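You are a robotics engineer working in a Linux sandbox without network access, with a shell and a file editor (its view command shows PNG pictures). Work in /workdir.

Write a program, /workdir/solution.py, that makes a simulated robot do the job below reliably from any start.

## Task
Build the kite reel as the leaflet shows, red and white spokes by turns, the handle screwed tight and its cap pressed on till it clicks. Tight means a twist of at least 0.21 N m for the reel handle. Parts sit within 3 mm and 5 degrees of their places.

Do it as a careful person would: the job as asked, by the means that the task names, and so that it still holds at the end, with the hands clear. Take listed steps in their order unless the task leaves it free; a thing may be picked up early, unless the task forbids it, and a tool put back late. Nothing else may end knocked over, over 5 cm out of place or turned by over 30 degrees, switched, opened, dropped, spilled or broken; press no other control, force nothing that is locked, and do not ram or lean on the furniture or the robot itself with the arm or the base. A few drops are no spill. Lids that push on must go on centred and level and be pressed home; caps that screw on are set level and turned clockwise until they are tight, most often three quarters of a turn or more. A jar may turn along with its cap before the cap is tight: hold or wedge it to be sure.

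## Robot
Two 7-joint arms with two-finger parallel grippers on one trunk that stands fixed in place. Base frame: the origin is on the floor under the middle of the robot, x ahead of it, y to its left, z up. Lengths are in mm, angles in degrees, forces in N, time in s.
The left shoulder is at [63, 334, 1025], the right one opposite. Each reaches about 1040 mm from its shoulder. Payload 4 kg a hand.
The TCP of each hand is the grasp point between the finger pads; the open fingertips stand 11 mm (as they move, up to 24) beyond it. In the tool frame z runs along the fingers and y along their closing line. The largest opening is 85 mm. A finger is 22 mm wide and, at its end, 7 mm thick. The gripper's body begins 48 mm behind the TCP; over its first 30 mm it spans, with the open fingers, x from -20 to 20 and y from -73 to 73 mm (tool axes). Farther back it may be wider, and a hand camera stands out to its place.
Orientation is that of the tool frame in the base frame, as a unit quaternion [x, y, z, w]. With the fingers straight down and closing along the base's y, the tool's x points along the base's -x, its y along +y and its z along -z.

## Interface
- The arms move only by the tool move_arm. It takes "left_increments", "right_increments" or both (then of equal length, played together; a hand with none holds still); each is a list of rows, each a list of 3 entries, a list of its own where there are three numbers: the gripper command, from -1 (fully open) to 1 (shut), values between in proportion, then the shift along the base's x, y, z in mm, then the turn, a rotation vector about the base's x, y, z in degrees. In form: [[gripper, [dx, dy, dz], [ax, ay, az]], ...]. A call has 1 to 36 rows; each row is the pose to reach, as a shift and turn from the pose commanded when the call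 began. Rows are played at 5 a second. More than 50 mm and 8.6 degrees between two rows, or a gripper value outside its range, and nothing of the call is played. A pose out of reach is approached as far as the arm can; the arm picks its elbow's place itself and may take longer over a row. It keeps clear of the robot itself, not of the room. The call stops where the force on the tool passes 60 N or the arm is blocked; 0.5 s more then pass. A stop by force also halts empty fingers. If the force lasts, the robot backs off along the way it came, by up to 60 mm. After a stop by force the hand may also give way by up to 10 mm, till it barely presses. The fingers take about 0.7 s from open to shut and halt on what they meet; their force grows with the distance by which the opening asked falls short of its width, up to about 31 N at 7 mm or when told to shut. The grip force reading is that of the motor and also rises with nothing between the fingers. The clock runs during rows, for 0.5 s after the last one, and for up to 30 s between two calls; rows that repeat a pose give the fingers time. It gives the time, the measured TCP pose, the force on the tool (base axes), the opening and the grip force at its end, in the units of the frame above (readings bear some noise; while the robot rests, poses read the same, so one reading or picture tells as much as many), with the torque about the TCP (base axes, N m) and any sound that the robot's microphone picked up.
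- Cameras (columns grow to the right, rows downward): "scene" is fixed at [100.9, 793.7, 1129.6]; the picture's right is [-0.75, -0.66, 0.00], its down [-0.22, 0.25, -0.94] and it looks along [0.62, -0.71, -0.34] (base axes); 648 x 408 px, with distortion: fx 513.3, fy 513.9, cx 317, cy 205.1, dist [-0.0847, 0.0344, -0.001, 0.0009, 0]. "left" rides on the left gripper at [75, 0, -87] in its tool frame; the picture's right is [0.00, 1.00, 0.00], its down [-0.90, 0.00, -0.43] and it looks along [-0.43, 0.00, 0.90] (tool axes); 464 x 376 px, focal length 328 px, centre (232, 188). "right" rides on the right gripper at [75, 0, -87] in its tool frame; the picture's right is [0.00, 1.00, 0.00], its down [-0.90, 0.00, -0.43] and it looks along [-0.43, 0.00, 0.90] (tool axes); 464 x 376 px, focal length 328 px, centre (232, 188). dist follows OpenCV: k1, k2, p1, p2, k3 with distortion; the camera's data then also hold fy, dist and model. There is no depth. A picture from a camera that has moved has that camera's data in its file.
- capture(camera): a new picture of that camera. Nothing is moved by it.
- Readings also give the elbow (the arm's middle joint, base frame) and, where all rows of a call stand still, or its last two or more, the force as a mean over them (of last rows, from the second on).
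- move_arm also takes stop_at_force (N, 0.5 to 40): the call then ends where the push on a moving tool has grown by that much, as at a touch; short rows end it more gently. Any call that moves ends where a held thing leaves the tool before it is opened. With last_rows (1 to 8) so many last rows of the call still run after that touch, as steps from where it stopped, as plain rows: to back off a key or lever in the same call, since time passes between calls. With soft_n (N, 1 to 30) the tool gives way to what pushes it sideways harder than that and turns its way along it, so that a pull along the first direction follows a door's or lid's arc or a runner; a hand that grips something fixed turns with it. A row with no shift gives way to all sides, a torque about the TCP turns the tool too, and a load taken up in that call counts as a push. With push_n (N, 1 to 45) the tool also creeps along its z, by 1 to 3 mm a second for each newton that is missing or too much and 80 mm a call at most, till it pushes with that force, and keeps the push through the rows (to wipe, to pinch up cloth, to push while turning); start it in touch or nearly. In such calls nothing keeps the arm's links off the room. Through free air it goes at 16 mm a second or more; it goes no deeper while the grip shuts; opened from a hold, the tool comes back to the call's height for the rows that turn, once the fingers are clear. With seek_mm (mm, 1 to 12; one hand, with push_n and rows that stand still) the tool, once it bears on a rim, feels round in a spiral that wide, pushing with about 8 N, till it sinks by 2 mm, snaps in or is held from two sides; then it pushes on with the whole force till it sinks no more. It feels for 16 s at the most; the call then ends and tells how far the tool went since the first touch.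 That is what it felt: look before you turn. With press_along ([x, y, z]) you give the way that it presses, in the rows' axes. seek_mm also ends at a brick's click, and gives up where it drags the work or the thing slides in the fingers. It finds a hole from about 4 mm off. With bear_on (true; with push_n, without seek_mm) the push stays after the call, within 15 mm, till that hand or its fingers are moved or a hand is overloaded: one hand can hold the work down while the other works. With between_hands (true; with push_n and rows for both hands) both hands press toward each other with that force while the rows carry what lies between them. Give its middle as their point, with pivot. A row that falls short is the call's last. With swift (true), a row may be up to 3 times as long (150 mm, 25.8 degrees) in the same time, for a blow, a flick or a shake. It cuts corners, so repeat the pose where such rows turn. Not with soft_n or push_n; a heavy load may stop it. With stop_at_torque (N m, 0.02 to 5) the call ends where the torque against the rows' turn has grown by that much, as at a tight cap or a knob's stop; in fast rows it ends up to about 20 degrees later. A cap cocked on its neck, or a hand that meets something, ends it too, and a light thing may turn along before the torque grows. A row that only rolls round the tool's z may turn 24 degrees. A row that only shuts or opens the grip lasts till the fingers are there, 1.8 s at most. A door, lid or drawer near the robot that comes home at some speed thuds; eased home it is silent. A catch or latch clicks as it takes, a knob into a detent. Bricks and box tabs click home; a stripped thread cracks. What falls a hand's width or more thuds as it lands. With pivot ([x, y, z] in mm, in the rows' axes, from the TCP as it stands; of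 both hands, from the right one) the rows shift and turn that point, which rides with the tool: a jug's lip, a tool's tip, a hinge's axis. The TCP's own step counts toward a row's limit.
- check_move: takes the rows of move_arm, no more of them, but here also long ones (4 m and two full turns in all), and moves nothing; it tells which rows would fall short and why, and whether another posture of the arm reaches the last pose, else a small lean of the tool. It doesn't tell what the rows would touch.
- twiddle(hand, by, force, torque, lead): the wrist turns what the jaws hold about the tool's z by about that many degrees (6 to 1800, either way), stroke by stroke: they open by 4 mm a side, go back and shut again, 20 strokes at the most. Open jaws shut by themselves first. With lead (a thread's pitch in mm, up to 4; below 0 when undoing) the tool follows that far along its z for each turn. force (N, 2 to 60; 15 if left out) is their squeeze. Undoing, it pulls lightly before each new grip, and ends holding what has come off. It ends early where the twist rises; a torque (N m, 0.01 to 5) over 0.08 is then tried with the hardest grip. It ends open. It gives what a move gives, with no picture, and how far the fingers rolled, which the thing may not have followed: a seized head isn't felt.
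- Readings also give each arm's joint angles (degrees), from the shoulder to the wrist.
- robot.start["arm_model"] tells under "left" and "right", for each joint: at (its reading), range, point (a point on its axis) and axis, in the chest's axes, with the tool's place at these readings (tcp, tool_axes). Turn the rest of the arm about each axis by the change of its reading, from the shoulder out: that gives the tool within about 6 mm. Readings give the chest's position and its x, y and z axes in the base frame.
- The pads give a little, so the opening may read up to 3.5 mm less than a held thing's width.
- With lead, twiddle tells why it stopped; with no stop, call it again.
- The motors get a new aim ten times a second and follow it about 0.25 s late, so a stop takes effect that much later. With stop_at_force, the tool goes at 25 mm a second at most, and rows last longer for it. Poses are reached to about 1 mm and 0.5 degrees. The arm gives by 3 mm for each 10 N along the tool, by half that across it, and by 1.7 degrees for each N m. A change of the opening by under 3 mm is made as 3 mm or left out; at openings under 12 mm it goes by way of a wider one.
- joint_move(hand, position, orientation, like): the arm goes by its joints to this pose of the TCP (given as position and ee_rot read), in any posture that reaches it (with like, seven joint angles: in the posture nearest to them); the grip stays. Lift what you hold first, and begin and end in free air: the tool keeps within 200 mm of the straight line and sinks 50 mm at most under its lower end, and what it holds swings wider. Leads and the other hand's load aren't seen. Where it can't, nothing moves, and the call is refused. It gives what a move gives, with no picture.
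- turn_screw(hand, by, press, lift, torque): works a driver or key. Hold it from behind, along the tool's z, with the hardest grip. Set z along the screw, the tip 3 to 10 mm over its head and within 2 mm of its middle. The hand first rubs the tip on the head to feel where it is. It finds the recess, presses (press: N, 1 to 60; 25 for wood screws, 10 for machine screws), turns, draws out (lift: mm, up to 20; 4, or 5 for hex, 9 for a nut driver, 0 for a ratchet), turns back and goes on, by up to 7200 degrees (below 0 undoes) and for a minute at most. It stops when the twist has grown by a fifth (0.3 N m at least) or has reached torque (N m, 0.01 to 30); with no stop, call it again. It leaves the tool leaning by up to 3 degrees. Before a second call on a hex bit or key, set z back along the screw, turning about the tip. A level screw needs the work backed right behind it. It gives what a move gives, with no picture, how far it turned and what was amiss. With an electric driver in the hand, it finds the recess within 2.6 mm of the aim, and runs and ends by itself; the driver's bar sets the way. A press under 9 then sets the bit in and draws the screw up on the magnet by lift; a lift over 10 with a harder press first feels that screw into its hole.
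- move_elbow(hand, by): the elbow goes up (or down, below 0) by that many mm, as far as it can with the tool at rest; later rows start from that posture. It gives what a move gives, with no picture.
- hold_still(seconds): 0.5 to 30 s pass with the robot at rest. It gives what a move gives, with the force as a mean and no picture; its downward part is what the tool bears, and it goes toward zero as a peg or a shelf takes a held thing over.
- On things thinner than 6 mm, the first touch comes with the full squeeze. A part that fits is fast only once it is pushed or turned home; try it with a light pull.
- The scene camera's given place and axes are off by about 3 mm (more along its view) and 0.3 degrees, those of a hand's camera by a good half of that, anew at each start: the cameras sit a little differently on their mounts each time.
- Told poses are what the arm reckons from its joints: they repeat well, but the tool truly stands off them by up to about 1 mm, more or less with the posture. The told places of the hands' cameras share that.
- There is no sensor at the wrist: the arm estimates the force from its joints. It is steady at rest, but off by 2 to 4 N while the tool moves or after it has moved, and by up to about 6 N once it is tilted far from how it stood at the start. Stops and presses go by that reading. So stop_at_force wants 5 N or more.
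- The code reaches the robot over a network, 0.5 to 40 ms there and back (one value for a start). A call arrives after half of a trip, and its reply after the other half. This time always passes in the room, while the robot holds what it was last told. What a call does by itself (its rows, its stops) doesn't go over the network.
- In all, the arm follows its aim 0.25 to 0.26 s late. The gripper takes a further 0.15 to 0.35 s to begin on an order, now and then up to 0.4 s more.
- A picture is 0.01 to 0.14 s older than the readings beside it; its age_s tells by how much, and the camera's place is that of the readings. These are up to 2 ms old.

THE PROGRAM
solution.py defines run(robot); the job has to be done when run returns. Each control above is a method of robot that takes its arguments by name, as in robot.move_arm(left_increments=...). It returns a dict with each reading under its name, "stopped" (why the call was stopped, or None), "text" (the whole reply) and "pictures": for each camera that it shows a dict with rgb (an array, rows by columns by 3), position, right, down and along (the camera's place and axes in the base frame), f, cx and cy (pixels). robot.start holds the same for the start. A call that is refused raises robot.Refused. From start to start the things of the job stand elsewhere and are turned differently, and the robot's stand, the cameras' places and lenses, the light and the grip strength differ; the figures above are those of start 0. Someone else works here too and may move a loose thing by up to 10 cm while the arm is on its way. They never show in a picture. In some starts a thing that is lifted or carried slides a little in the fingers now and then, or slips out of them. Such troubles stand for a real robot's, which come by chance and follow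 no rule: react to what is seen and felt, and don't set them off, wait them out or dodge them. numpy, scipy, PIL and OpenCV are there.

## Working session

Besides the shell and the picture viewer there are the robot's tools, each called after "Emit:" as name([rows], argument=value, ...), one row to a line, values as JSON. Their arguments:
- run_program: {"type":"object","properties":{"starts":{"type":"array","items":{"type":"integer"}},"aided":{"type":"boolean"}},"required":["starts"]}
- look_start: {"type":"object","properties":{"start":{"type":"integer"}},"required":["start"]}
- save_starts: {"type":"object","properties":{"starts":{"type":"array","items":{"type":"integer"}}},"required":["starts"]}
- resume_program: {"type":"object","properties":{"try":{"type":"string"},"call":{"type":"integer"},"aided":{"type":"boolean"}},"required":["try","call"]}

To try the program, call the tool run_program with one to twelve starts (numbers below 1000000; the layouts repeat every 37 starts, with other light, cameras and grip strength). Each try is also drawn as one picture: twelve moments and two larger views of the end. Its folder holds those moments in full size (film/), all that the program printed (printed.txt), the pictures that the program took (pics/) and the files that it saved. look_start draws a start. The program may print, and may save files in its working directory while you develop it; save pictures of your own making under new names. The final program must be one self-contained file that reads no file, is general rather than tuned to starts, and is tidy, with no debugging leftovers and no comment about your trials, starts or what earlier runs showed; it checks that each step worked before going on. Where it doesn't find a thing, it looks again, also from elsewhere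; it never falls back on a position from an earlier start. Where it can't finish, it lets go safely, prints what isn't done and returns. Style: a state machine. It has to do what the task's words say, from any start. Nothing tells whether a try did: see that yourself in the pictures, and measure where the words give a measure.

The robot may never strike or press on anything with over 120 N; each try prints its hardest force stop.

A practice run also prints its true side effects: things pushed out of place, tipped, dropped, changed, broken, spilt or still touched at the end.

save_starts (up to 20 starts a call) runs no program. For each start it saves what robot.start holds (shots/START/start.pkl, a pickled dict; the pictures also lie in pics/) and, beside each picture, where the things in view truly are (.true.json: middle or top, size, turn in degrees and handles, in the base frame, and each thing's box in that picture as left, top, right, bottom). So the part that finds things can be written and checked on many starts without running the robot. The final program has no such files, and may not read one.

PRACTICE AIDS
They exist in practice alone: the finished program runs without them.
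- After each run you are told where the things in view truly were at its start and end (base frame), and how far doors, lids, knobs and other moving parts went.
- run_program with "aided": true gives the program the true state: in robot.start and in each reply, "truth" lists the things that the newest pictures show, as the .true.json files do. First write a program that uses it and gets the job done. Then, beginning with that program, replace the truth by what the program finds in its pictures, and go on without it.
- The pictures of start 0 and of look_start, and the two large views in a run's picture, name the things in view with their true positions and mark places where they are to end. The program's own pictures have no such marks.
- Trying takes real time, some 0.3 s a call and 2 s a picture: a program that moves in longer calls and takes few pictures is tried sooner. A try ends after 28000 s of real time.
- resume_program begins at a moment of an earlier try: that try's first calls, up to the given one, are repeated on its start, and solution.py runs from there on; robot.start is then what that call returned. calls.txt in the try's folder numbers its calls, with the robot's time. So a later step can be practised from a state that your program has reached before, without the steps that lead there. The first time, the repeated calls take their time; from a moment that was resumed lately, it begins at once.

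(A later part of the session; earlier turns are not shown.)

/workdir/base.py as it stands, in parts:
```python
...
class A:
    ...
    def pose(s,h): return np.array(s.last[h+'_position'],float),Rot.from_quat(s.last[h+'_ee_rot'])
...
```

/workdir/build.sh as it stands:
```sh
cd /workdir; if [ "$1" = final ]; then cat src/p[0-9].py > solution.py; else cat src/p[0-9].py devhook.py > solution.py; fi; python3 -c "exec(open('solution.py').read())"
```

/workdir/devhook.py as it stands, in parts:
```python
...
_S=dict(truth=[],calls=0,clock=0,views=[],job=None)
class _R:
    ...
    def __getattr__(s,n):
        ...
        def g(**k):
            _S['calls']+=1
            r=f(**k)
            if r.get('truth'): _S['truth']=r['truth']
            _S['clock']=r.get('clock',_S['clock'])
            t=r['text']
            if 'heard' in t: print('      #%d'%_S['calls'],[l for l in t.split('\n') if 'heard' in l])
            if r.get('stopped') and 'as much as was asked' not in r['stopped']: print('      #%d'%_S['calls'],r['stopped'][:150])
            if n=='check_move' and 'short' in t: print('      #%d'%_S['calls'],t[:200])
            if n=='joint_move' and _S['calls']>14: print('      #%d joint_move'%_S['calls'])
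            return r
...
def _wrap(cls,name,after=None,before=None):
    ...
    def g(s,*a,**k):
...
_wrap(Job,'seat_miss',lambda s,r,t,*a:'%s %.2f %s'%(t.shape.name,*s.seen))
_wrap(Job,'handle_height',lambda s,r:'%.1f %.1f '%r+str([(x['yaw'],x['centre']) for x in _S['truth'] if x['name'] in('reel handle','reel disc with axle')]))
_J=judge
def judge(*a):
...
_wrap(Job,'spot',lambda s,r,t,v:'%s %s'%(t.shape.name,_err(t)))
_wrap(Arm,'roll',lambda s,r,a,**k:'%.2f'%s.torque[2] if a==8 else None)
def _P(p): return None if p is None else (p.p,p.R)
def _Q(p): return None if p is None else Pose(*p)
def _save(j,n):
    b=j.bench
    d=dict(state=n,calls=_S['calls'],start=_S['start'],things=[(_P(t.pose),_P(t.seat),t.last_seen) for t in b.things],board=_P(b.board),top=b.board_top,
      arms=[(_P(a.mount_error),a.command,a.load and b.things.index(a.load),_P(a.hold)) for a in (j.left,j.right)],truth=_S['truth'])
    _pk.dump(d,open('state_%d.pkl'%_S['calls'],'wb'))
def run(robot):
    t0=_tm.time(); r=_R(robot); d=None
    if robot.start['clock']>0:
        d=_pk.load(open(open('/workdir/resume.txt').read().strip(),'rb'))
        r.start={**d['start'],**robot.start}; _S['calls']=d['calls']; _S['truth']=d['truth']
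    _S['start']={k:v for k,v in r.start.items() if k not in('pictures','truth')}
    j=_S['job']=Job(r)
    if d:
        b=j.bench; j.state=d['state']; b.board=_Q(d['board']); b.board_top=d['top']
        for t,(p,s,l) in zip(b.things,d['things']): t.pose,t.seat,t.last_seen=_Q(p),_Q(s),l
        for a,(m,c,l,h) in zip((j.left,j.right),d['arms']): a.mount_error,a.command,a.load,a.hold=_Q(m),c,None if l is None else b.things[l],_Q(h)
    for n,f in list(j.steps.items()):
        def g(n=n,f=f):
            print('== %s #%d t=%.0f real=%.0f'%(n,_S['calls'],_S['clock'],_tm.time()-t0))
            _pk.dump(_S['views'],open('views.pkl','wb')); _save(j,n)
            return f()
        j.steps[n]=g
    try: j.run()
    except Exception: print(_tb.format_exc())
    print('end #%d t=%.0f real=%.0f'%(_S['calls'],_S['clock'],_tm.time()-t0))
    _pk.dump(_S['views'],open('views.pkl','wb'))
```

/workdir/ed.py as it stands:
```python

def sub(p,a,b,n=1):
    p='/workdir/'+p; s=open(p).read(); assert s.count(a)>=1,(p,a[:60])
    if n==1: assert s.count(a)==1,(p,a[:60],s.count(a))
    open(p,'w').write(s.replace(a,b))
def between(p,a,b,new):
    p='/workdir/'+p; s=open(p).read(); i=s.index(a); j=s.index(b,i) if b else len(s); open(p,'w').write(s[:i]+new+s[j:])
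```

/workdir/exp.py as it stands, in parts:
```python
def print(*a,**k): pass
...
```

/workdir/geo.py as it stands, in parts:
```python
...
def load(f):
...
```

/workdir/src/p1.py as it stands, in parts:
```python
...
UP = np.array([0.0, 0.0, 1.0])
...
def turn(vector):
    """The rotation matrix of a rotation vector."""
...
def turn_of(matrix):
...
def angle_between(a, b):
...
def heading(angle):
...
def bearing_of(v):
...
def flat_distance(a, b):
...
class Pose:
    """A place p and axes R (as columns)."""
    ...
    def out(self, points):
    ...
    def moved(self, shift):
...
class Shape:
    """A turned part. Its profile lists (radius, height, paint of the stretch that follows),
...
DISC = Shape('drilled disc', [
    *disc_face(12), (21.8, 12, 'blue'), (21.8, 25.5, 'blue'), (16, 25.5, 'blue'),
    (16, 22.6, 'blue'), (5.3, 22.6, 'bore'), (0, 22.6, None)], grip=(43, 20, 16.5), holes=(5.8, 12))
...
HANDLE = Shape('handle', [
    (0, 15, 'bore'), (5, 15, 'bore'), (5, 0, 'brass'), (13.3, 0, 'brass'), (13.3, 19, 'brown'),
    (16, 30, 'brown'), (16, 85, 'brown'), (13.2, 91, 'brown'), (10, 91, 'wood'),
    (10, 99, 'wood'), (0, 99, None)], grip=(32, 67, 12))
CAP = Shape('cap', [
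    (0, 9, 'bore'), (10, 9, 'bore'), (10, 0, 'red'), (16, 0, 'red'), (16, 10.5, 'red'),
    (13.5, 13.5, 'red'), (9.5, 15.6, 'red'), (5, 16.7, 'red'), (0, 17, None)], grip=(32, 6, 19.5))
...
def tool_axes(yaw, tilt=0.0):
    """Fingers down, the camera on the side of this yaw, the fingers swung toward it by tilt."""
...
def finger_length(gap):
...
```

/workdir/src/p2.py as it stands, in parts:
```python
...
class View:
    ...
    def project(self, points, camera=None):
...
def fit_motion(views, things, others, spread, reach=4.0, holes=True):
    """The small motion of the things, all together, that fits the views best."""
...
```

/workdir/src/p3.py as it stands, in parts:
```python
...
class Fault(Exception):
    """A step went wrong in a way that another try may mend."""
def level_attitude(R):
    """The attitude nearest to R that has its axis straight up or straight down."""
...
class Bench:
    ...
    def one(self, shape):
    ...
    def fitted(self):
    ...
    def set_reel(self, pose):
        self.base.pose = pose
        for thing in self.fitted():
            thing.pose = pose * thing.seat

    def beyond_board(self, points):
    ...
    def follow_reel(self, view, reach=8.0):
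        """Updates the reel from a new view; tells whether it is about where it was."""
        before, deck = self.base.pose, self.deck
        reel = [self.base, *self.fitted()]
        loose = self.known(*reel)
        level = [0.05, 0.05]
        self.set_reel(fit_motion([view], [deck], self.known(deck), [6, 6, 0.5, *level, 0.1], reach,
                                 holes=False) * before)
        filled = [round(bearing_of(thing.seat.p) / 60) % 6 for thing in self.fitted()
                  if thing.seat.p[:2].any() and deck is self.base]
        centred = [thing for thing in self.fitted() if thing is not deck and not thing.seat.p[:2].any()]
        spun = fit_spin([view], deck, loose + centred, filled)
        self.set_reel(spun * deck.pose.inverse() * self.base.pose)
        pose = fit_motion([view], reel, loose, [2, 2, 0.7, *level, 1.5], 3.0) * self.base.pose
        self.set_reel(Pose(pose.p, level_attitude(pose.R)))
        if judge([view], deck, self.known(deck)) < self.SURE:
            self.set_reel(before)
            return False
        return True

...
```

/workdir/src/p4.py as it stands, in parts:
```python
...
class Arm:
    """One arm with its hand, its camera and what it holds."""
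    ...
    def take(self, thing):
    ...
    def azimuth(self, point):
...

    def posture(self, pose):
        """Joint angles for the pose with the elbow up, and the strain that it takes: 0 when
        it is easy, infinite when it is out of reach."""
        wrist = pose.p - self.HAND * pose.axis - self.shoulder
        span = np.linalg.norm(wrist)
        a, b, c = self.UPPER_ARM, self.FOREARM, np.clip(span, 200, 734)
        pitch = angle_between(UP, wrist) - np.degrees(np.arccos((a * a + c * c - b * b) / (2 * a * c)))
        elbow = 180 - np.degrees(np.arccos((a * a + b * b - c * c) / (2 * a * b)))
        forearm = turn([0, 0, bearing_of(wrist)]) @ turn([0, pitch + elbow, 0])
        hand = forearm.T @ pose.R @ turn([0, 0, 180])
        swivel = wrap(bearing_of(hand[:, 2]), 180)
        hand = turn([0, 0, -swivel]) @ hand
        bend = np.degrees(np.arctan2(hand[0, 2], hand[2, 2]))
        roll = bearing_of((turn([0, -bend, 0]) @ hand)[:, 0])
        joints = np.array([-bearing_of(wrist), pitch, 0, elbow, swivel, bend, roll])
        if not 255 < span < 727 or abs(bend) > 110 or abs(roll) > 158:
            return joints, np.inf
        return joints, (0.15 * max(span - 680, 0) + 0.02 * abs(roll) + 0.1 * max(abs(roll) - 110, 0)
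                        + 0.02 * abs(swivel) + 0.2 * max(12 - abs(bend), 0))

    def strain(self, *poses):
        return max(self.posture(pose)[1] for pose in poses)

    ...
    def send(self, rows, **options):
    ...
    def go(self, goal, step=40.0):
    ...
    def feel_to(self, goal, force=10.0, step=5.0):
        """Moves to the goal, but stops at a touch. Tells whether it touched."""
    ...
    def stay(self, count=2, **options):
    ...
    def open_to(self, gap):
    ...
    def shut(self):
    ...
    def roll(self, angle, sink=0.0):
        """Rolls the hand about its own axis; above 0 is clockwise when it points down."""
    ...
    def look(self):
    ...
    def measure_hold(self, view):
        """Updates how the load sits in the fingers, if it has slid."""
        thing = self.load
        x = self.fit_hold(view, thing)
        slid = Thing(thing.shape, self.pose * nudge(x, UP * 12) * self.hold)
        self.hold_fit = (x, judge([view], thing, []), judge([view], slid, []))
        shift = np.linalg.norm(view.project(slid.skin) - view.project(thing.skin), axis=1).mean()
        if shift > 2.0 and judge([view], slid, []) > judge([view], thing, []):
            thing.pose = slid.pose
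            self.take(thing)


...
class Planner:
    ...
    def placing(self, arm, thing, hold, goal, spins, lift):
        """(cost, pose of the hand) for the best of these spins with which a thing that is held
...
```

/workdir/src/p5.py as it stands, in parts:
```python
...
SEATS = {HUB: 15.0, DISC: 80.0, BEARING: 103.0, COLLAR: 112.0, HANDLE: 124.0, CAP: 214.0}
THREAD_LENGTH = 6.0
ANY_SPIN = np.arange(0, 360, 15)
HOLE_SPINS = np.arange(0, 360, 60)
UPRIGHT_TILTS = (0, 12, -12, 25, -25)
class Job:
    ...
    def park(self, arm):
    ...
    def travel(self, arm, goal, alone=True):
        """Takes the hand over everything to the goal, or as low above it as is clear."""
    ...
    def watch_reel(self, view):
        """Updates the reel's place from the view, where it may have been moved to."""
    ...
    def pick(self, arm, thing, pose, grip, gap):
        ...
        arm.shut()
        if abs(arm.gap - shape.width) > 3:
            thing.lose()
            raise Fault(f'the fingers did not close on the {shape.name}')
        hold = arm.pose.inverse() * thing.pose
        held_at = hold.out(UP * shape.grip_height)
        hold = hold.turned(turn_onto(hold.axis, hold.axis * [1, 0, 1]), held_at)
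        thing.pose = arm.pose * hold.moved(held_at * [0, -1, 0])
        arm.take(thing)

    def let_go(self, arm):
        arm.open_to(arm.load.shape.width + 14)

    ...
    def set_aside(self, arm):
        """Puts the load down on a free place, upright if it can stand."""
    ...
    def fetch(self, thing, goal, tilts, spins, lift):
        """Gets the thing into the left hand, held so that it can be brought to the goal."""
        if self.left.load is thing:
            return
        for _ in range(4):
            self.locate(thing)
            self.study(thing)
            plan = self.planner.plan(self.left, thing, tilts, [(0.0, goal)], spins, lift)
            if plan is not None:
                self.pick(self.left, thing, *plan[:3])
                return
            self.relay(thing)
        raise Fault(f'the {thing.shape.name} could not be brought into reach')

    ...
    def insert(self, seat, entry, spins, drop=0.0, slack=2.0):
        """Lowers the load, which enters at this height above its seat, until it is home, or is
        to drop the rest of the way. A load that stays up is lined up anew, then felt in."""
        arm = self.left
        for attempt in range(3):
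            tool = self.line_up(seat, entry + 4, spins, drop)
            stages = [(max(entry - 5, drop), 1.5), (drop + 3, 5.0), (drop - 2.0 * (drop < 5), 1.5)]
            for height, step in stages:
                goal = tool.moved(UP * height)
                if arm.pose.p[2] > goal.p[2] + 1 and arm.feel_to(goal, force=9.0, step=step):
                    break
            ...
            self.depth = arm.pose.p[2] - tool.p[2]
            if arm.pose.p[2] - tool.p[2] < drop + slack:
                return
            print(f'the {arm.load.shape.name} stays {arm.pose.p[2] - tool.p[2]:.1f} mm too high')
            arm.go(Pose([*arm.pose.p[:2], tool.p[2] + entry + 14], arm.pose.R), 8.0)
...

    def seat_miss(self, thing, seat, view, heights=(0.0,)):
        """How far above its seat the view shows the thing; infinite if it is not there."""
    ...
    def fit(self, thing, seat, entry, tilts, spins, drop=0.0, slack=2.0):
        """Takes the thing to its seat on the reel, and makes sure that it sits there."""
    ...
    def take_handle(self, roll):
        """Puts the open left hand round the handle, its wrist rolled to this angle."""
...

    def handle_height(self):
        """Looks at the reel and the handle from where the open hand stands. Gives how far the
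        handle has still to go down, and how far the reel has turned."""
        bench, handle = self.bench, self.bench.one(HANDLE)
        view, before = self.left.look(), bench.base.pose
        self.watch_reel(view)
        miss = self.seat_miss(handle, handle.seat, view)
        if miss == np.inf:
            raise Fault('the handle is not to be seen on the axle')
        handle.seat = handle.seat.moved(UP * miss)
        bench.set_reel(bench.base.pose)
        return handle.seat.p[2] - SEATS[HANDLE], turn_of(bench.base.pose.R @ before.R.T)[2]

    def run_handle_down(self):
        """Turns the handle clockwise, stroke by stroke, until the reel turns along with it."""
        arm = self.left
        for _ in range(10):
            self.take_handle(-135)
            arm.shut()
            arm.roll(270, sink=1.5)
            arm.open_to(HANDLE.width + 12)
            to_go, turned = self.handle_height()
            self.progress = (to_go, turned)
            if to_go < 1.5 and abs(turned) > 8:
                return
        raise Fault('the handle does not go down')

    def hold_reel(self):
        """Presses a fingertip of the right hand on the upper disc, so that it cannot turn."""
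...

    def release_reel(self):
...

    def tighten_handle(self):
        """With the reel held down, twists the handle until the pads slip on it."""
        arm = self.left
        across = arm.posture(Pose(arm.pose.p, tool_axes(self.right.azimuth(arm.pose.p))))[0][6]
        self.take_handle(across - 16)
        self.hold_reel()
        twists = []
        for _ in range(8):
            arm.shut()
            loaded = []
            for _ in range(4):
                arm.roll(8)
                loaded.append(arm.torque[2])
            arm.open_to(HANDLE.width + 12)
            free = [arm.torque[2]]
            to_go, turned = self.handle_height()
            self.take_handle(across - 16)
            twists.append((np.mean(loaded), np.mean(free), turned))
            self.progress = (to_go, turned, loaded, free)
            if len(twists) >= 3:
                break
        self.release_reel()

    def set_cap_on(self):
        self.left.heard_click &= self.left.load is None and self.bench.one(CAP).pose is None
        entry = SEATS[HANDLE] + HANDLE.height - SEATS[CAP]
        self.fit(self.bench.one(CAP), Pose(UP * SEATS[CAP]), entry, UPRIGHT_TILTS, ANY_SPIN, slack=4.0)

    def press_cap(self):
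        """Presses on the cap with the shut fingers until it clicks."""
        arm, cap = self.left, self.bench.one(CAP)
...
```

View /workdir/v/a.png

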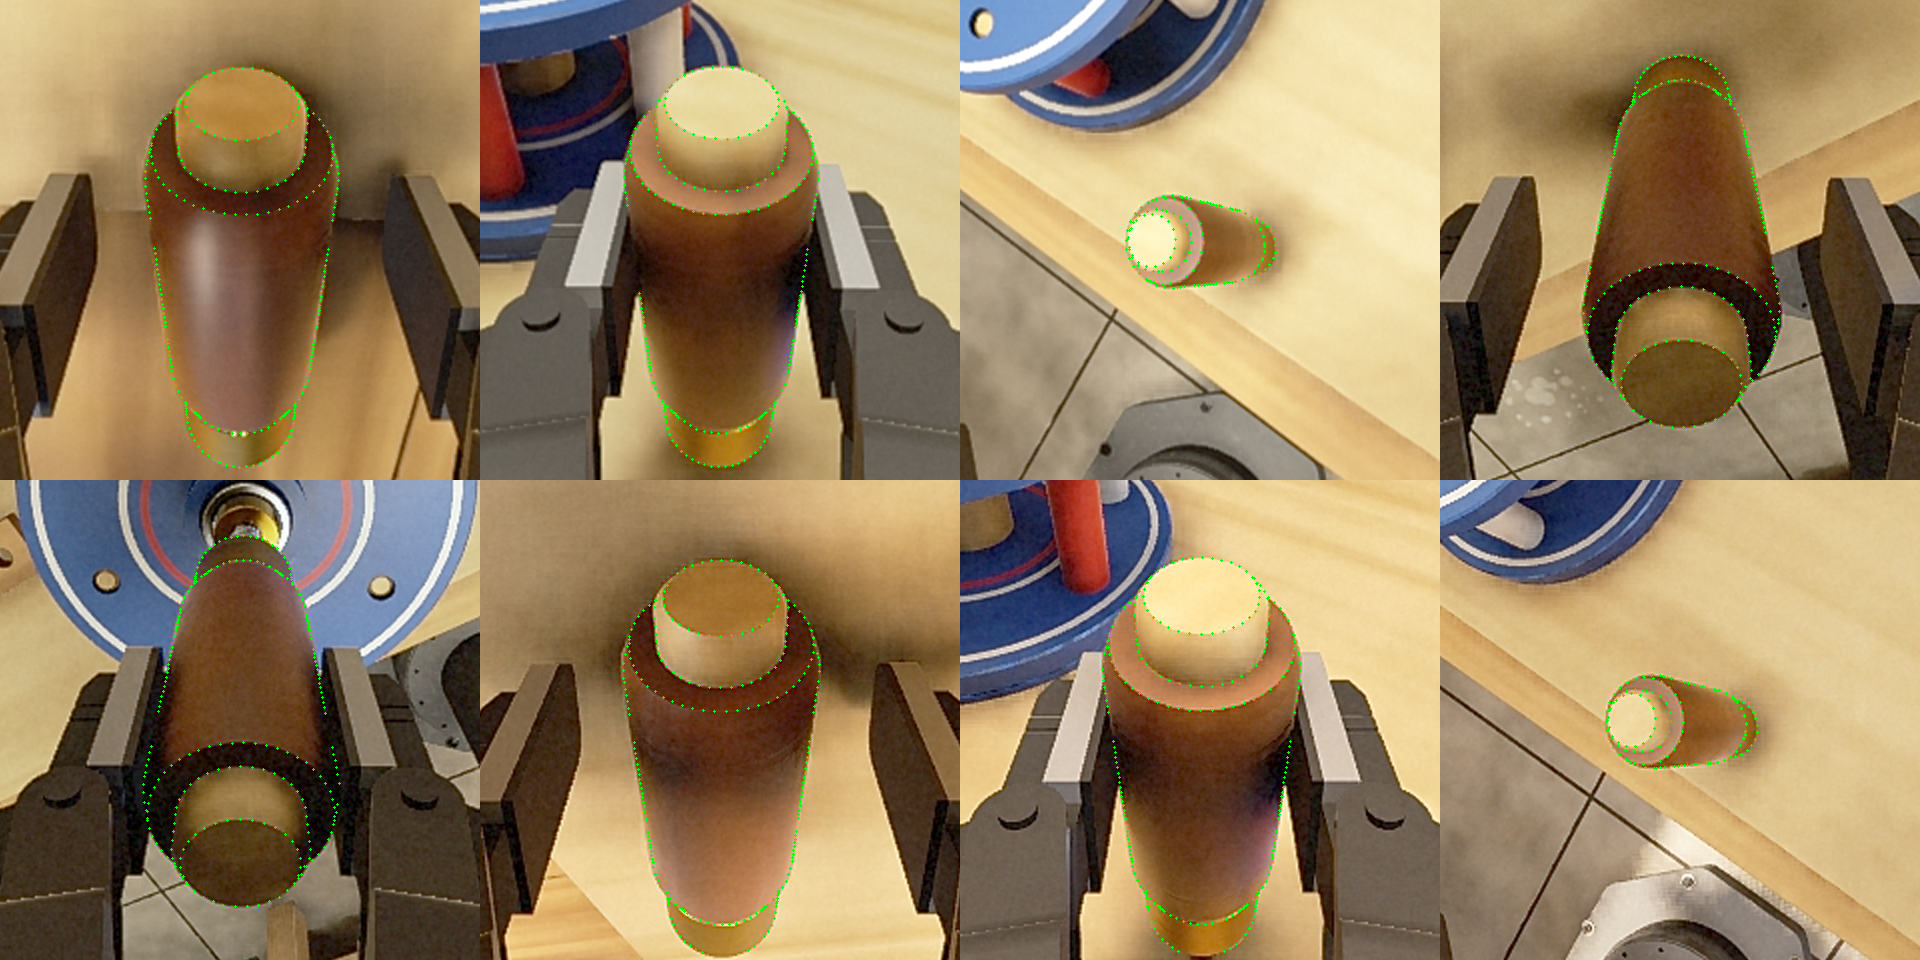

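```bash
cd /workdir && python3 - <<'E'
from ed import *
between('src/p1.py',"HANDLE = Shape('handle'","CAP = Shape(","""HANDLE = Shape('handle', [
    (0, 15, 'bore'), (5, 15, 'bore'), (5, 0, 'brass'), (13.3, 0, 'brass'), (13.3, 17.1, 'brown'),
    (15.5, 24.4, 'brown'), (15.9, 84.5, 'brown'), (14.5, 89.9, 'brown'), (10.1, 89.9, 'wood'),
    (10.1, 96.5, 'wood'), (8.6, 99, 'wood'), (0, 99, None)], grip=(32, 67, 12))
""")
E
sed -n '/== handle set on/,$p' runs/023_start37/printed.txt | cut -c1-230 | head -24; sed -n '255,275p' runs/023_start37/calls.txt | cut -c1-200; cat mock.py | head -70
```

```text
== handle set on #242 t=399 real=932
   #249 study handle err[ 0.5 -0.   0. ] lean 90.0/91
   #257 pick right handle at [ 573.2 -302.7  771.8] tilt 15 J7 50 gap 30.8 hold [-65.3   0.   29.6] err[0.3 1.1 0.9] lean 90.0/90
handle set on: the right arm did not get to [540. -33. 831.] 
== handle set on #261 t=432 real=1000
   #270 spot handle lost
handle set on: the handle was not where it had been seen
== handle set on #270 t=450 real=1037
handle set on: the left arm did not get to [ 437. -404.  892.] 
== handle set on #271 t=454 real=1045
handle set on: the left arm did not get to [ 437. -404.  892.] 
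== handle set on #272 t=455 real=1048
handle set on: the left arm did not get to [ 437. -404.  892.] 
== handle set on #273 t=456 real=1050
handle set on: the left arm did not get to [ 437. -404.  892.] 
== handle set on #274 t=457 real=1053
handle set on: the left arm did not get to [ 437. -404.  892.] 
== handle set on #275 t=458 real=1056
handle set on: the left arm did not get to [ 437. -404.  892.] 
== handle set on #276 t=459 real=1058
handle set on: the left arm did not get to [ 437. -404.  892.] 
not done: handle set on, handle run down, handle tight, cap set on, cap pressed home, last look
Traceback (most recent call last):
  File "solution.py", line 1886, in run
255 422.3 s move_arm
256 422.3 s capture
257 424.5 s move_arm
258 424.7 s check_move
259 428.3 s move_arm
260 430.9 s move_arm
261 432.2 s move_arm
262 432.3 s check_move
263 436.0 s move_arm
264 439.5 s move_arm
265 443.1 s move_arm
266 446.4 s move_arm
267 447.7 s move_arm
268 447.7 s capture
269 450.1 s move_arm
270 450.1 s capture
271 453.9 s move_arm
272 454.9 s move_arm
273 455.8 s move_arm
274 456.8 s move_arm
275 457.7 s move_arm
# kinematic dry run of the planning on the true layouts (no pictures)
exec(open('/workdir/dev.py').read())
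class Refused(Exception): pass
class Mock:
    Refused=Refused
    def __init__(s,n):
        s.start=pickle.load(open('/workdir/shots/%d/start.pkl'%n,'rb')); s.st=dict(s.start); s.rows=0; s.bad=[]
    def set(s,side,pose,cmd=None):
        arm=getattr(s.job,side); j,strain=arm.posture(pose)
        if strain==np.inf: s.bad.append((s.job.state,side,pose.p.round().tolist(),j.round().tolist()))
        s.st[side+'_position']=pose.p; s.st[side+'_ee_rot']=Rotation.from_matrix(pose.R).as_quat(); s.st[side+'_joint angles']=j*arm.senses
    def move_arm(s,**k):
        side='left' if 'left_increments' in k else 'right'; arm=getattr(s.job,side); rows=k[side+'_increments']
        assert len(rows)<=36
        prev=[0,[0,0,0],[0,0,0]]
        for r in rows:
            d=np.linalg.norm(np.subtract(r[1],prev[1])); tv=turn_of(turn(r[2])@turn(prev[2]).T); a=np.linalg.norm(tv)
            assert d<=50 and (a<=8.6 or (a<24 and abs(unit(tv)@arm.pose.axis)>.999)),(d,a)
            prev=r; s.set(side,Pose(arm.pose.p+r[1],turn(r[2])@arm.pose.R))
        s.rows+=len(rows)+2.5
        s.st[side+'_finger_gap']=(1-rows[-1][0])/2*85.3 if rows[-1][0]<1 else s.width
        return dict(s.st,text='',stopped=None)
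    def check_move(s,**k): return dict(text='ok')
    def joint_move(s,hand,position,orientation,like):
        s.set(hand,Pose(position,Rotation.from_quat(orientation).as_matrix())); return dict(s.st,text='',stopped=None)
def layout(n):
    T={}
    for f in glob.glob('/workdir/shots/%d/**/*.true.json'%n,recursive=True):
        d=json.load(open(f))
        for t in (d if isinstance(d,list) else d['things']): T[(t['name'],round(t['centre'][1]/24) if 'spoke' in t['name'] else 0)]=t
    return list(T.values())
def make(n,log=True):
    m=Mock(n); j=m.job=Job(m); b=j.bench; T=layout(n)
    for t in T:
        if t['name'] in SH:
            th=next((x for x in b.things if x.shape is SH[t['name']] and x.pose is None),None)
            if th is None: continue
            th.pose=truething(t).pose
    b.place_board()
    for a in (j.left,j.right): a.swing_to(j.parking(a))
    return m,j,b
Arm.look=lambda s:None; Arm.measure_hold=lambda s,v:None; Bench.follow=lambda *a,**k:True; Bench.follow_reel=lambda *a,**k:True
Job.seat_miss=lambda *a:0.; Bench.refine=lambda s,t,p,v,f:(1,p)
_pick=Job.pick
def pick(s,arm,t,*a):
    s.robot.width=t.shape.width; _pick(s,arm,t,*a); s.robot.log.append('%s:%s(%.0f)'%(arm.side[0],t.shape.name.split()[-1] if t.shape is not BASE else 'BASE',angle_between(arm.pose.axis,-UP)))
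Job.pick=pick
if __name__=='__main__':
  for n in map(int,sys.argv[1:]):
    t0=time.time(); m,j,b=make(n); m.log=[]
    miss=[t.shape.name for t in b.things if t.pose is None]
    if miss: print(n,'missing',miss); continue
    def down():
        j.take_handle(-135); j.left.roll(270); b.one(HANDLE).seat=Pose(UP*124); b.set_reel(b.base.pose)
    def tight():
        arm=j.left; m.width=0
        across=arm.posture(Pose(arm.pose.p,tool_axes(j.right.azimuth(arm.pose.p))))[0][6]; j.take_handle(across-16)
        try: j.hold_reel()
        except Fault: pass
        j.release_reel()
    def press():
        try: m.width=0; j.press_cap()
        except Fault: pass
    j.steps['handle run down']=down; j.steps['handle tight']=tight; j.steps['cap pressed home']=press; j.state='disc with axle'; j.TRIES=1
    j.run()
    print(n,'t=%.0f cpu=%.0f'%(m.rows/5,time.time()-t0),b.base.pose.p.round(),' '.join(x for x in m.log if x[0]=='r' or not x.endswith('(0)') or 'BASE' in x))
    seen=set()
    for x in m.bad:
        if x[:2] not in seen: seen.add(x[:2]); print('    out of reach',x)
```

```bash
cd /workdir && python3 - <<'E'
from ed import *
sub('src/p3.py',"""        self.base.pose = pose
        for thing in self.fitted():
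            thing.pose = pose * thing.seat
""","""        self.base.pose = Pose(pose.p, turn(UP * bearing_of(pose.R[:, 0])))
        for thing in self.fitted():
            thing.pose = self.base.pose * thing.seat
""")
sub('src/p3.py',"""        pose = fit_motion([view], reel, loose, [2, 2, 0.7, *level, 1.5], 3.0) * self.base.pose
        self.set_reel(Pose(pose.p, level_attitude(pose.R)))
""","""        self.set_reel(fit_motion([view], reel, loose, [2, 2, 0.7, *level, 1.5], 3.0) * self.base.pose)
""")
sub('src/p4.py',"""        if not 255 < span < 727 or abs(bend) > 110 or abs(roll) > 158:
""","""        across = -np.sign(self.shoulder[1]) * pose.p[1]
        if not 255 < span < 727 or abs(bend) > 110 or abs(roll) > 158 or across > 260:
""")
sub('src/p4.py',"""        shift = np.linalg.norm(view.project(slid.skin) - view.project(thing.skin), axis=1).mean()
        if shift > 2.0 and judge([view], slid, []) > judge([view], thing, []):
""","""        shift = np.linalg.norm(view.project(slid.skin) - view.project(thing.skin), axis=1).mean()
        if shift > 2.0 and judge([view], slid, []) > 1.1 * judge([view], thing, []):
""")
sub('src/p5.py',"""        arm.take(thing)

    def let_go""","""        arm.take(thing)
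        arm.heard_click = False

    def let_go""")
sub('src/p5.py',"""        if self.left.load is thing:
            return
        for _ in range(4):
""","""        self.set_aside(self.right)
        if self.left.load is thing and self.planner.placing(
                self.left, thing, self.left.hold, goal, spins, lift)[1] is not None:
            return
        self.set_aside(self.left)
        for _ in range(4):
""")
sub('src/p5.py',"""            if arm.pose.p[2] - tool.p[2] < drop + slack:
                return
""","""            if arm.pose.p[2] - tool.p[2] < drop + slack or arm.heard_click:
                return
""")
between('src/p5.py',"    def handle_height(self):","    def hold_reel(self):",'''    def handle_height(self):
        """Looks at the reel and the handle from where the open hand stands. Gives how far the
        handle has still to go down, and how far the reel has turned."""
        bench, handle = self.bench, self.bench.one(HANDLE)
        view, before = self.left.look(), bench.base.pose
        self.watch_reel(view)
        miss = self.seat_miss(handle, Pose(UP * SEATS[HANDLE]), view, np.arange(THREAD_LENGTH + 1))
        if miss == np.inf:
            raise Fault('the handle is not to be seen on the axle')
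        handle.seat = Pose(UP * (SEATS[HANDLE] + np.clip(miss, 0, THREAD_LENGTH)))
        bench.set_reel(bench.base.pose)
        return miss, turn_of(bench.base.pose.R @ before.R.T)[2]

    def run_handle_down(self):
        """Turns the handle clockwise, stroke by stroke, until the reel turns along with it."""
        arm = self.left
        for _ in range(9):
            self.take_handle(-135)
            arm.shut()
            arm.roll(270, sink=1.2)
            arm.open_to(HANDLE.width + 12)
            to_go, turned = self.handle_height()
            if to_go < 2 and abs(turned) > 10:
                return
        if to_go > 2:
            raise Fault('the handle does not go down')

''')
between('src/p5.py',"    def tighten_handle(self):","    def press_cap(self):",'''    def tighten_handle(self):
        """With the reel held down, twists the handle until the pads slip on it."""
        arm = self.left
        first_roll = arm.posture(Pose(arm.pose.p, tool_axes(self.right.azimuth(arm.pose.p))))[0][6] - 24
        self.take_handle(first_roll)
        self.hold_reel()
        tight_strokes = 0
        for _ in range(14):
            arm.shut()
            free, twists = arm.torque[2], []
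            for _ in range(4):
                arm.roll(12)
                twists.append(arm.torque[2] - free)
            arm.open_to(HANDLE.width + 12)
            to_go, turned = self.handle_height()
            self.progress = (free, twists, arm.torque[2])
            tight = to_go < 2 and abs(turned) < 4 and max(twists) > TIGHT
            tight_strokes = tight_strokes + 1 if tight else 0
            if tight_strokes == 2:
                self.release_reel()
                return
            self.take_handle(first_roll)
        self.release_reel()
        raise Fault('the handle does not get tight')

    def set_cap_on(self):
        entry = SEATS[HANDLE] + HANDLE.height - SEATS[CAP]
        self.fit(self.bench.one(CAP), Pose(UP * SEATS[CAP]), entry, UPRIGHT_TILTS, ANY_SPIN, slack=4.0)

''')
sub('src/p5.py',"THREAD_LENGTH = 6.0\n","THREAD_LENGTH = 6.0\nTIGHT = 0.24\n")
sub('devhook.py',"""_wrap(Arm,'roll',lambda s,r,a,**k:'%.2f'%s.torque[2] if a==8 else None)
""","""_wrap(Arm,'roll',lambda s,r,a,**k:'%.2f'%s.torque[2] if a in(12,270) else None)
_CA=Arm.check_arrival
def _ca(s,g):
    try: _CA(s,g)
    except Fault:
        print('      #%d at'%_S['calls'],s.pose.p,'goal',g.p,'ang %.1f'%np.linalg.norm(turn_of(s.pose.R@g.R.T)),s.joints,s.posture(g),_S['text'][:500]); raise
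Arm.check_arrival=_ca
_wrap(Job,'travel',lambda s,r,arm,g,**k:'%s %s want %s'%(arm.side,arm.joints,arm.posture(arm.pose)[0]) if abs(arm.joints[4])>45 or arm.joints[5]<0 else None)
_wrap(Job,'hold_reel',lambda s,r:'%s F %s'%(s.right.pose.p,s.right.force))
""")
sub('devhook.py',"            t=r['text']\n","            t=_S['text']=r['text']\n")
sub('devhook.py',"'%.1f %.1f '%r+str([(x['yaw'],x['centre']) for x in _S['truth'] if x['name'] in('reel handle','reel disc with axle')])","'%.1f %.1f free %.2f '%(*r,s.left.torque[2])+str([(x['yaw'],x['centre']) for x in _S['truth'] if x['name'] in('reel handle','reel disc with axle')])")
sub('devhook.py',"t.pose,t.seat,t.last_seen=_Q(p),_Q(s),l\n","t.pose,t.seat,t.last_seen=_Q(p),_Q(s),l\n        if b.base.pose is not None: b.set_reel(b.base.pose)\n")
sub('devhook.py',"""        d=_pk.load(open(open('/workdir/resume.txt').read().strip(),'rb'))
""","""        import glob
        L=[_pk.load(open(f,'rb')) for f in open('/workdir/resume.txt').read().split()]
        d=min(L,key=lambda d:abs(d.get('clock',0)-robot.start['clock'])+np.linalg.norm(np.subtract(d.get('where',robot.start['left_position']),robot.start['left_position'])))
""")
sub('devhook.py',"d=dict(state=n,","d=dict(clock=_S['clock'],where=j.left.pose.p,state=n,")
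E
sh build.sh; echo /workdir/runs/023_start37/state_242.pkl > resume.txt; cat build.sh last.sh
```

```text
cd /workdir; if [ "$1" = final ]; then cat src/p[0-9].py > solution.py; else cat src/p[0-9].py devhook.py > solution.py; fi; python3 -c "exec(open('solution.py').read())"
D=$(ls -d /workdir/runs/* | tail -1); echo $D; cat $D/printed.txt | cut -c1-${1:-330}
```

Emit:
resume_program(try="023_start37", call=242, aided=true)

```text
start 37: the program ran to its end; ended at 450 s after 49 calls; force stops 0; side effects: reel handle is still touched; picture: runs/024_start37/film.png
truly, at the start (base frame, mm): reel disc with axle middle [633.0, 148.0, 813.0], turned 1.0 degrees; reel hub middle [524.0, 453.0, 776.0], turned 42.0 degrees; drilled reel disc middle [623.0, -40.0, 757.0], turned -88.0 degrees; ball bearing middle [532.0, 353.0, 748.0], turned 68.0 degrees; brass collar middle [568.0, 435.0, 750.0], turned -90.0 degrees; red spoke middle [653.0, 495.0, 787.0], turned -90.0 degrees; white spoke middle [653.0, 447.0, 787.0], turned -90.0 degrees; red spoke middle [653.0, 303.0, 787.0], turned -90.0 degrees; white spoke middle [653.0, 399.0, 787.0], turned -90.0 degrees; red spoke middle [653.0, 351.0, 787.0], turned -90.0 degrees; white spoke middle [653.0, 255.0, 787.0], turned -90.0 degrees; reel handle middle [581.0, -284.0, 760.0], turned 90.0 degrees; handle cap middle [548.0, -234.0, 752.0], turned -179.0 degrees; reel parts board middle [688.0, 120.0, 745.0], turned -90.0 degrees
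truly, at the end (base frame, mm): reel disc with axle middle [633.0, 145.0, 813.0], turned 2.0 degrees; reel hub middle [633.0, 144.0, 791.0], turned 16.0 degrees; drilled reel disc middle [633.0, 144.0, 837.0], turned -58.0 degrees; ball bearing middle [633.0, 144.0, 851.0], turned 55.0 degrees; brass collar middle [633.0, 144.0, 862.0], turned -118.0 degrees; red spoke middle [604.0, 90.0, 791.0], turned -119.0 degrees; white spoke middle [666.0, 91.0, 791.0], turned -133.0 degrees; red spoke middle [695.0, 146.0, 791.0], turned -58.0 degrees; white spoke middle [571.0, 143.0, 791.0], turned -149.0 degrees; red spoke middle [601.0, 198.0, 791.0], turned -148.0 degrees; white spoke middle [662.0, 199.0, 791.0], turned -59.0 degrees; reel handle middle [422.0, -505.0, 1016.0], turned -134.0 degrees; handle cap middle [548.0, -234.0, 752.0], turned -179.0 degrees
the shoulder); short by 10.0 mm and 6.0 degrees; another posture of the arm reaches the last pose)
handle set on: it found no way there; nothing moved
== handle set on #264 t=434 real=51
      #265 right hand would fall short: row 11, 12, 13, 14 (row 11: joint 5 at its end (1 is at the shoulder); short by 5.0 mm and 0.0 degrees; another posture of the arm reaches the last pose)
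handle set on: it found no way there; nothing moved
== handle set on #267 t=436 real=53
      #268 right hand would fall short: row 11, 12, 13, 14 (row 11: joint 5 at its end (1 is at the shoulder); short by 5.0 mm and 0.0 degrees; another posture of the arm reaches the last pose)
handle set on: it found no way there; nothing moved
== handle set on #270 t=437 real=56
      #271 right hand would fall short: row 11, 12, 13, 14 (row 11: joint 5 at its end (1 is at the shoulder); short by 5.0 mm and 0.0 degrees; another posture of the arm reaches the last pose)
handle set on: it found no way there; nothing moved
== handle set on #273 t=438 real=59
      #274 right hand would fall short: row 11, 12, 13, 14 (row 11: joint 5 at its end (1 is at the shoulder); short by 5.0 mm and 0.0 degrees; another posture of the arm reaches the last pose)
handle set on: it found no way there; nothing moved
== handle set on #276 t=439 real=62
      #277 right hand would fall short: row 11, 12, 13, 14 (row 11: joint 5 at its end (1 is at the shoulder); short by 5.0 mm and 0.0 degrees; another posture of the arm reaches the last pose)
handle set on: it found no way there; nothing moved
== handle set on #279 t=440 real=64
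      #280 right hand would fall short: row 11, 12, 13, 14 (row 11: joint 5 at its end (1 is at the shoulder); short by 5.0 mm and 0.0 degrees; another posture of the arm reaches the last pose)
handle set on: it found no way there; nothing moved
== handle set on #282 t=442 real=67
      #283 right hand would fall short: row 11, 12, 13, 14 (row 11: joint 5 at its end (1 is at the shoulder); short by 5.0 mm and 0.0 degrees; another posture of the arm reaches the last pose)
handle set on: it found no way there; nothing moved
not done: handle set on, handle run down, handle tight, cap set on, cap pressed home, last look
      #286 right hand would fall short: row 11, 12, 13, 14 (row 11: joint 5 at its end (1 is at the shoulder); short by 5.0 mm and 0.0 degrees; another posture of the arm reaches the last pose)
clearing the right hand: it found no way there; nothing moved
end #291 t=450 real=83
```

```bash
cd /workdir && head -12 runs/024_start37/printed.txt | cut -c1-900; python3 - <<'E'
import pickle
d=pickle.load(open('/workdir/shots/0/start.pkl','rb'))
for s in ('left','right'):
    m=d['arm_model'][s]; print(s,{k:m[k] for k in m})
E
```

```text
== handle set on #242 t=0 real=0
   #248 travel right [  2.6  27.6 -23.5 110.   54.3  50.2 -62.8] want [ 18.8  26.4   0.  109.9  43.7  41.7 -53.2]
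   #249 study handle err[ 0.4  0.  -0.1] lean 90.0/91
   #252 travel right [-20.4  48.5 -44.2  95.7  55.9  61.   53.4] want [ 5.4 41.9  0.  95.  21.8 43.4 80.1]
   #257 pick right handle at [ 573.2 -304.7  772.3] tilt 15 J7 51 gap 30.8 hold [-64.9   0.   30.3] err[-0.6 -2.1  1. ] lean 90.2/90
      #260 at [542.3 -57.7 833.7] goal [539.9 -33.4 830.5] ang 13.6 [-77.4  89.  -68.6 140.4 175.3  88.2 -93.7] (array([-32.5,  64.9,   0. , 136.6,   0.5, -96.5,   0.2]), np.float64(0.014595714098149363)) clock: 430.0
left_position: [441.7, 505.2, 1034.5]
left_ee_rot: [1.0, -0.002, 0.0, -0.003]
left_ft_force: [-0.6, -1.1, 0.8]
left_wrist_torque: [0.14, -0.13, 0.15]
left_finger_gap: 35.0
left_gripper_force: 0.1
left {'at': [34.3, 21.61, 75.71, 92.58, -21.09, 82.38, -136.66], 'range': [[-175.0, 175.0], [-126.0, 126.0], [-175.0, 175.0], [2.0, 145.0], [-175.0, 175.0], [-117.0, 117.0], [-175.0, 175.0]], 'point': [[60.0, 330.0, -128.4], [63.0, 334.4, 0.0], [130.6, 296.0, 195.6], [198.5, 247.8, 388.9], [352.7, 385.0, 359.0], [429.2, 456.9, 344.9], [429.3, 456.8, 177.5]], 'axis': [[0.0, 0.0, -1.0], [0.5635, 0.8261, 0.0], [0.3043, -0.2076, 0.9297], [-0.6052, 0.7116, 0.357], [0.7212, 0.6799, -0.1326], [-0.6859, 0.7277, 0.0004], [-0.0003, 0.0003, -1.0]], 'slides': [False, False, False, False, False, False, False], 'tcp': [429.2, 456.9, 35.4], 'tool_axes': [[-1.0, 0.0005, 0.0003], [0.0005, 1.0, 0.0003], [-0.0003, 0.0003, -1.0]]}
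right {'at': [25.0, 24.17, -12.82, 79.38, 5.22, 76.97, 142.01], 'range': [[-175.0, 175.0], [-126.0, 126.0], [-175.0, 175.0], [2.0, 145.0], [-175.0, 175.0], [-117.0, 117.0], [-175.0, 175.0]], 'point': [[60.0, -330.0, -128.4], [62.3, -334.9, 0.0], [143.0, -304.2, 191.9], [217.3, -262.7, 384.5], [373.7, -132.8, 338.3], [455.0, -69.2, 314.5], [454.8, -68.6, 147.1]], 'axis': [[0.0, 0.0, 1.0], [-0.4227, 0.9063, 0.0], [-0.371, -0.1731, -0.9123], [-0.5956, 0.7981, 0.0908], [-0.7686, -0.5991, 0.2243], [-0.6144, 0.789, 0.0022], [0.0005, -0.0025, 1.0]], 'slides': [False, False, False, False, False, False, False], 'tcp': [454.8, -68.3, 5.0], 'tool_axes': [[-1.0, 0.0015, 0.0005], [0.0015, 1.0, 0.0025], [-0.0005, 0.0025, -1.0]]}
```

```bash
cd /workdir && python3 - <<'E'
from ed import *
between('src/p4.py',"    def posture(self, pose):","    def strain(self",'''    def posture(self, pose):
        """Joint angles for the pose with the elbow up, and the strain that it takes: 0 when
        it is easy, infinite when it is out of reach or needs a straight or flipped wrist."""
        wrist = pose.p - self.HAND * pose.axis - self.shoulder
        span = np.linalg.norm(wrist)
        a, b, c = self.UPPER_ARM, self.FOREARM, np.clip(span, 200, 734)
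        pitch = angle_between(UP, wrist) - np.degrees(np.arccos((a * a + c * c - b * b) / (2 * a * c)))
        elbow = 180 - np.degrees(np.arccos((a * a + b * b - c * c) / (2 * a * b)))
        forearm = turn([0, 0, bearing_of(wrist)]) @ turn([0, pitch + elbow, 0])
        hand = forearm.T @ pose.R @ turn([0, 0, 180])
        swivel, bend = bearing_of(hand[:, 2]), angle_between(hand[:, 2], UP)
        roll = bearing_of((turn([0, -bend, 0]) @ turn([0, 0, -swivel]) @ hand)[:, 0])
        joints = np.array([-bearing_of(wrist), pitch, 0, elbow, swivel, bend, roll])
        across = -np.sign(self.shoulder[1]) * pose.p[1]
        if not (255 < span < 727 and 10 < bend < 110 and abs(swivel) < 120 and abs(roll) < 158
                and across < 260):
            return joints, np.inf
        return joints, (0.15 * max(span - 680, 0) + 0.02 * abs(roll) + 0.1 * max(abs(roll) - 110, 0)
                        + 0.02 * abs(swivel) + 0.1 * max(abs(swivel) - 85, 0)
                        + 0.2 * max(30 - bend, 0))

''')
between('src/p5.py',"    def hold_reel(self):","        tight_strokes = 0",'''    def holding_pose(self):
        """Where the shut right hand, coming from the side, has a fingertip on the upper disc."""
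        arm, disc = self.right, self.bench.disc
        top = disc.pose.out(UP * DISC.holes[1])
        poses = []
        for yaw in arm.azimuth(top) + np.arange(0, 91, 10):
            axes = tool_axes(yaw, 60)
            poses.append(Pose(top - 70 * heading(yaw) - axes @ [-11, 0, finger_length(0)], axes))
        return min(poses, key=lambda pose: arm.strain(pose, pose.moved(UP * 30 - 90 * pose.axis)))

    def hold_reel(self, touch):
        """Presses on the upper disc, so that the reel cannot turn."""
        arm = self.right
        arm.shut()
        self.travel(arm, touch.moved(UP * 15 - 90 * touch.axis), alone=False)
        arm.go(touch.moved(UP * 15), 15.0)
        if not arm.feel_to(touch.moved(UP * -8), force=7.0, step=2.0):
            raise Fault('the right hand found nothing to hold down')
        arm.stay(6, push_n=28.0, bear_on=True, press_along=[0, 0, -1])

    def release_reel(self):
        arm = self.right
        if flat_distance(arm.pose.p, self.bench.base.pose.p) < 130:
            arm.send([[arm.command, [0, 0, z], [0, 0, 0]] for z in (10, 20, 30)])
            arm.go(arm.pose.moved(-90 * arm.pose.axis), 20.0)
        self.park(arm)

    def tighten_handle(self):
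        """With the reel held down, twists the handle until the pads slip on it."""
        arm = self.left
        self.release_reel()
        facing_away = Pose(arm.pose.p, tool_axes(bearing_of(self.holding_pose().axis)))
        first_roll = max(arm.posture(facing_away)[0][6] - 24, -135)
        self.take_handle(first_roll)
        self.hold_reel(self.holding_pose())
''')
sub('src/p5.py',"""            self.take_handle(first_roll)
        self.release_reel()
        raise""","""            self.take_handle(first_roll)
        raise""")
sub('devhook.py',"_wrap(Job,'hold_reel',lambda s,r:","_wrap(Job,'hold_reel',lambda s,r,t:")
sub('devhook.py',"if abs(arm.joints[4])>45 or arm.joints[5]<0 else None","if abs(arm.joints[4])>70 or arm.joints[5]<20 or abs(arm.joints[2])>50 else None")
sub('devhook.py',"s.posture(g),_S['text'][:500])","s.posture(g)[0])")
sub('mock.py',"""        across=arm.posture(Pose(arm.pose.p,tool_axes(j.right.azimuth(arm.pose.p))))[0][6]; j.take_handle(across-16)
        try: j.hold_reel()
""","""        try: j.tighten_handle()
""")
E
sh build.sh; (timeout 550 python3 mock.py 0 2 5 15 > m1.txt 2>&1 &  timeout 550 python3 mock.py 19 22 35 14 > m2.txt 2>&1; wait); cat m1.txt m2.txt
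```

```text
the kite reel is built
0 t=402 cpu=22 [633. 148. 744.] r:handle(15) l:cap(12)
the kite reel is built
2 t=436 cpu=24 [638. 119. 744.] l:disc(12) r:handle(1) r:cap(0)
the kite reel is built
5 t=473 cpu=25 [645. 113. 744.] r:handle(20) r:handle(15) r:cap(15)
    out of reach ('handle set on', 'right', [580.0, -58.0, 765.0], [-24.0, 69.0, 0.0, 44.0, 8.0, 86.0, -158.0])
the kite reel is built
15 t=399 cpu=20 [683. 228. 744.] l:hub(12) r:handle(28) l:cap(12)
the kite reel is built
19 t=440 cpu=23 [644. 121. 744.] l:disc(25) r:handle(15) r:cap(0)
the kite reel is built
22 t=460 cpu=24 [670. 130. 744.] l:BASE(0) r:handle(15) r:cap(0)
the kite reel is built
35 t=448 cpu=26 [634. 130. 744.] l:BASE(0) l:disc(12) r:handle(15) r:cap(0)
the kite reel is built
14 t=444 cpu=22 [629. 117. 744.] l:hub(12) l:disc(12) r:handle(15) r:cap(0)
```

Emit:
resume_program(try="023_start37", call=242, aided=true)

```text
start 37: the program ran to its end; ended at 445 s after 48 calls; force stops 0; side effects: reel handle is still touched; picture: runs/025_start37/film.png
truly, at the start (base frame, mm): reel disc with axle middle [633.0, 148.0, 813.0], turned 1.0 degrees; reel hub middle [524.0, 453.0, 776.0], turned 42.0 degrees; drilled reel disc middle [623.0, -40.0, 757.0], turned -88.0 degrees; ball bearing middle [532.0, 353.0, 748.0], turned 68.0 degrees; brass collar middle [568.0, 435.0, 750.0], turned -90.0 degrees; red spoke middle [653.0, 495.0, 787.0], turned -90.0 degrees; white spoke middle [653.0, 447.0, 787.0], turned -90.0 degrees; red spoke middle [653.0, 303.0, 787.0], turned -90.0 degrees; white spoke middle [653.0, 399.0, 787.0], turned -90.0 degrees; red spoke middle [653.0, 351.0, 787.0], turned -90.0 degrees; white spoke middle [653.0, 255.0, 787.0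], turned -90.0 degrees; reel handle middle [581.0, -284.0, 760.0], turned 90.0 degrees; handle cap middle [548.0, -234.0, 752.0], turned -179.0 degrees; reel parts board middle [688.0, 120.0, 745.0], turned -90.0 degrees
truly, at the end (base frame, mm): reel disc with axle middle [633.0, 145.0, 813.0], turned 2.0 degrees; reel hub middle [633.0, 144.0, 791.0], turned 16.0 degrees; drilled reel disc middle [633.0, 144.0, 837.0], turned -58.0 degrees; ball bearing middle [633.0, 144.0, 851.0], turned 55.0 degrees; brass collar middle [633.0, 144.0, 862.0], turned -118.0 degrees; red spoke middle [604.0, 90.0, 791.0], turned -119.0 degrees; white spoke middle [666.0, 91.0, 791.0], turned -133.0 degrees; red spoke middle [695.0, 146.0, 791.0], turned -58.0 degrees; white spoke middle [571.0, 143.0, 791.0], turned -149.0 degrees; red spoke middle [601.0, 198.0, 791.0], turned -148.0 degrees; white spoke middle [662.0, 199.0, 791.0], turned -59.0 degrees; reel handle middle [424.0, -505.0, 1017.0], turned -136.0 degrees; handle cap middle [548.0, -234.0, 752.0], turned -179.0 degrees
d 92.0 degrees; another posture of the arm reaches the last pose)
handle set on: it found no way there; nothing moved
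== handle set on #264 t=431 real=60
      #265 right hand would fall short: row 14, 15, 16, 17 (row 14: joint 6, 7 at its end (1 is at the shoulder); short by 6.0 mm and 92.0 degrees; another posture of the arm reaches the last pose)
handle set on: it found no way there; nothing moved
== handle set on #267 t=432 real=66
      #268 right hand would fall short: row 14, 15, 16, 17 (row 14: joint 6, 7 at its end (1 is at the shoulder); short by 6.0 mm and 92.0 degrees; another posture of the arm reaches the last pose)
handle set on: it found no way there; nothing moved
== handle set on #270 t=433 real=73
      #271 right hand would fall short: row 14, 15, 16, 17 (row 14: joint 6, 7 at its end (1 is at the shoulder); short by 6.0 mm and 92.0 degrees; another posture of the arm reaches the last pose)
handle set on: it found no way there; nothing moved
== handle set on #273 t=434 real=79
      #274 right hand would fall short: row 14, 15, 16, 17 (row 14: joint 6, 7 at its end (1 is at the shoulder); short by 6.0 mm and 92.0 degrees; another posture of the arm reaches the last pose)
handle set on: it found no way there; nothing moved
== handle set on #276 t=436 real=86
      #277 right hand would fall short: row 14, 15, 16, 17 (row 14: joint 6, 7 at its end (1 is at the shoulder); short by 6.0 mm and 92.0 degrees; another posture of the arm reaches the last pose)
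handle set on: it found no way there; nothing moved
== handle set on #279 t=437 real=92
      #280 right hand would fall short: row 14, 15, 16, 17 (row 14: joint 6, 7 at its end (1 is at the shoulder); short by 6.0 mm and 92.0 degrees; another posture of the arm reaches the last pose)
handle set on: it found no way there; nothing moved
== handle set on #282 t=438 real=99
      #283 right hand would fall short: row 14, 15, 16, 17 (row 14: joint 6, 7 at its end (1 is at the shoulder); short by 6.0 mm and 92.0 degrees; another posture of the arm reaches the last pose)
handle set on: it found no way there; nothing moved
not done: handle set on, handle run down, handle tight, cap set on, cap pressed home, last look
      #286 right hand would fall short: row 14, 15, 16, 17 (row 14: joint 6, 7 at its end (1 is at the shoulder); short by 6.0 mm and 92.0 degrees; another posture of the arm reaches the last pose)
clearing the right hand: it found no way there; nothing moved
end #290 t=445 real=121
```

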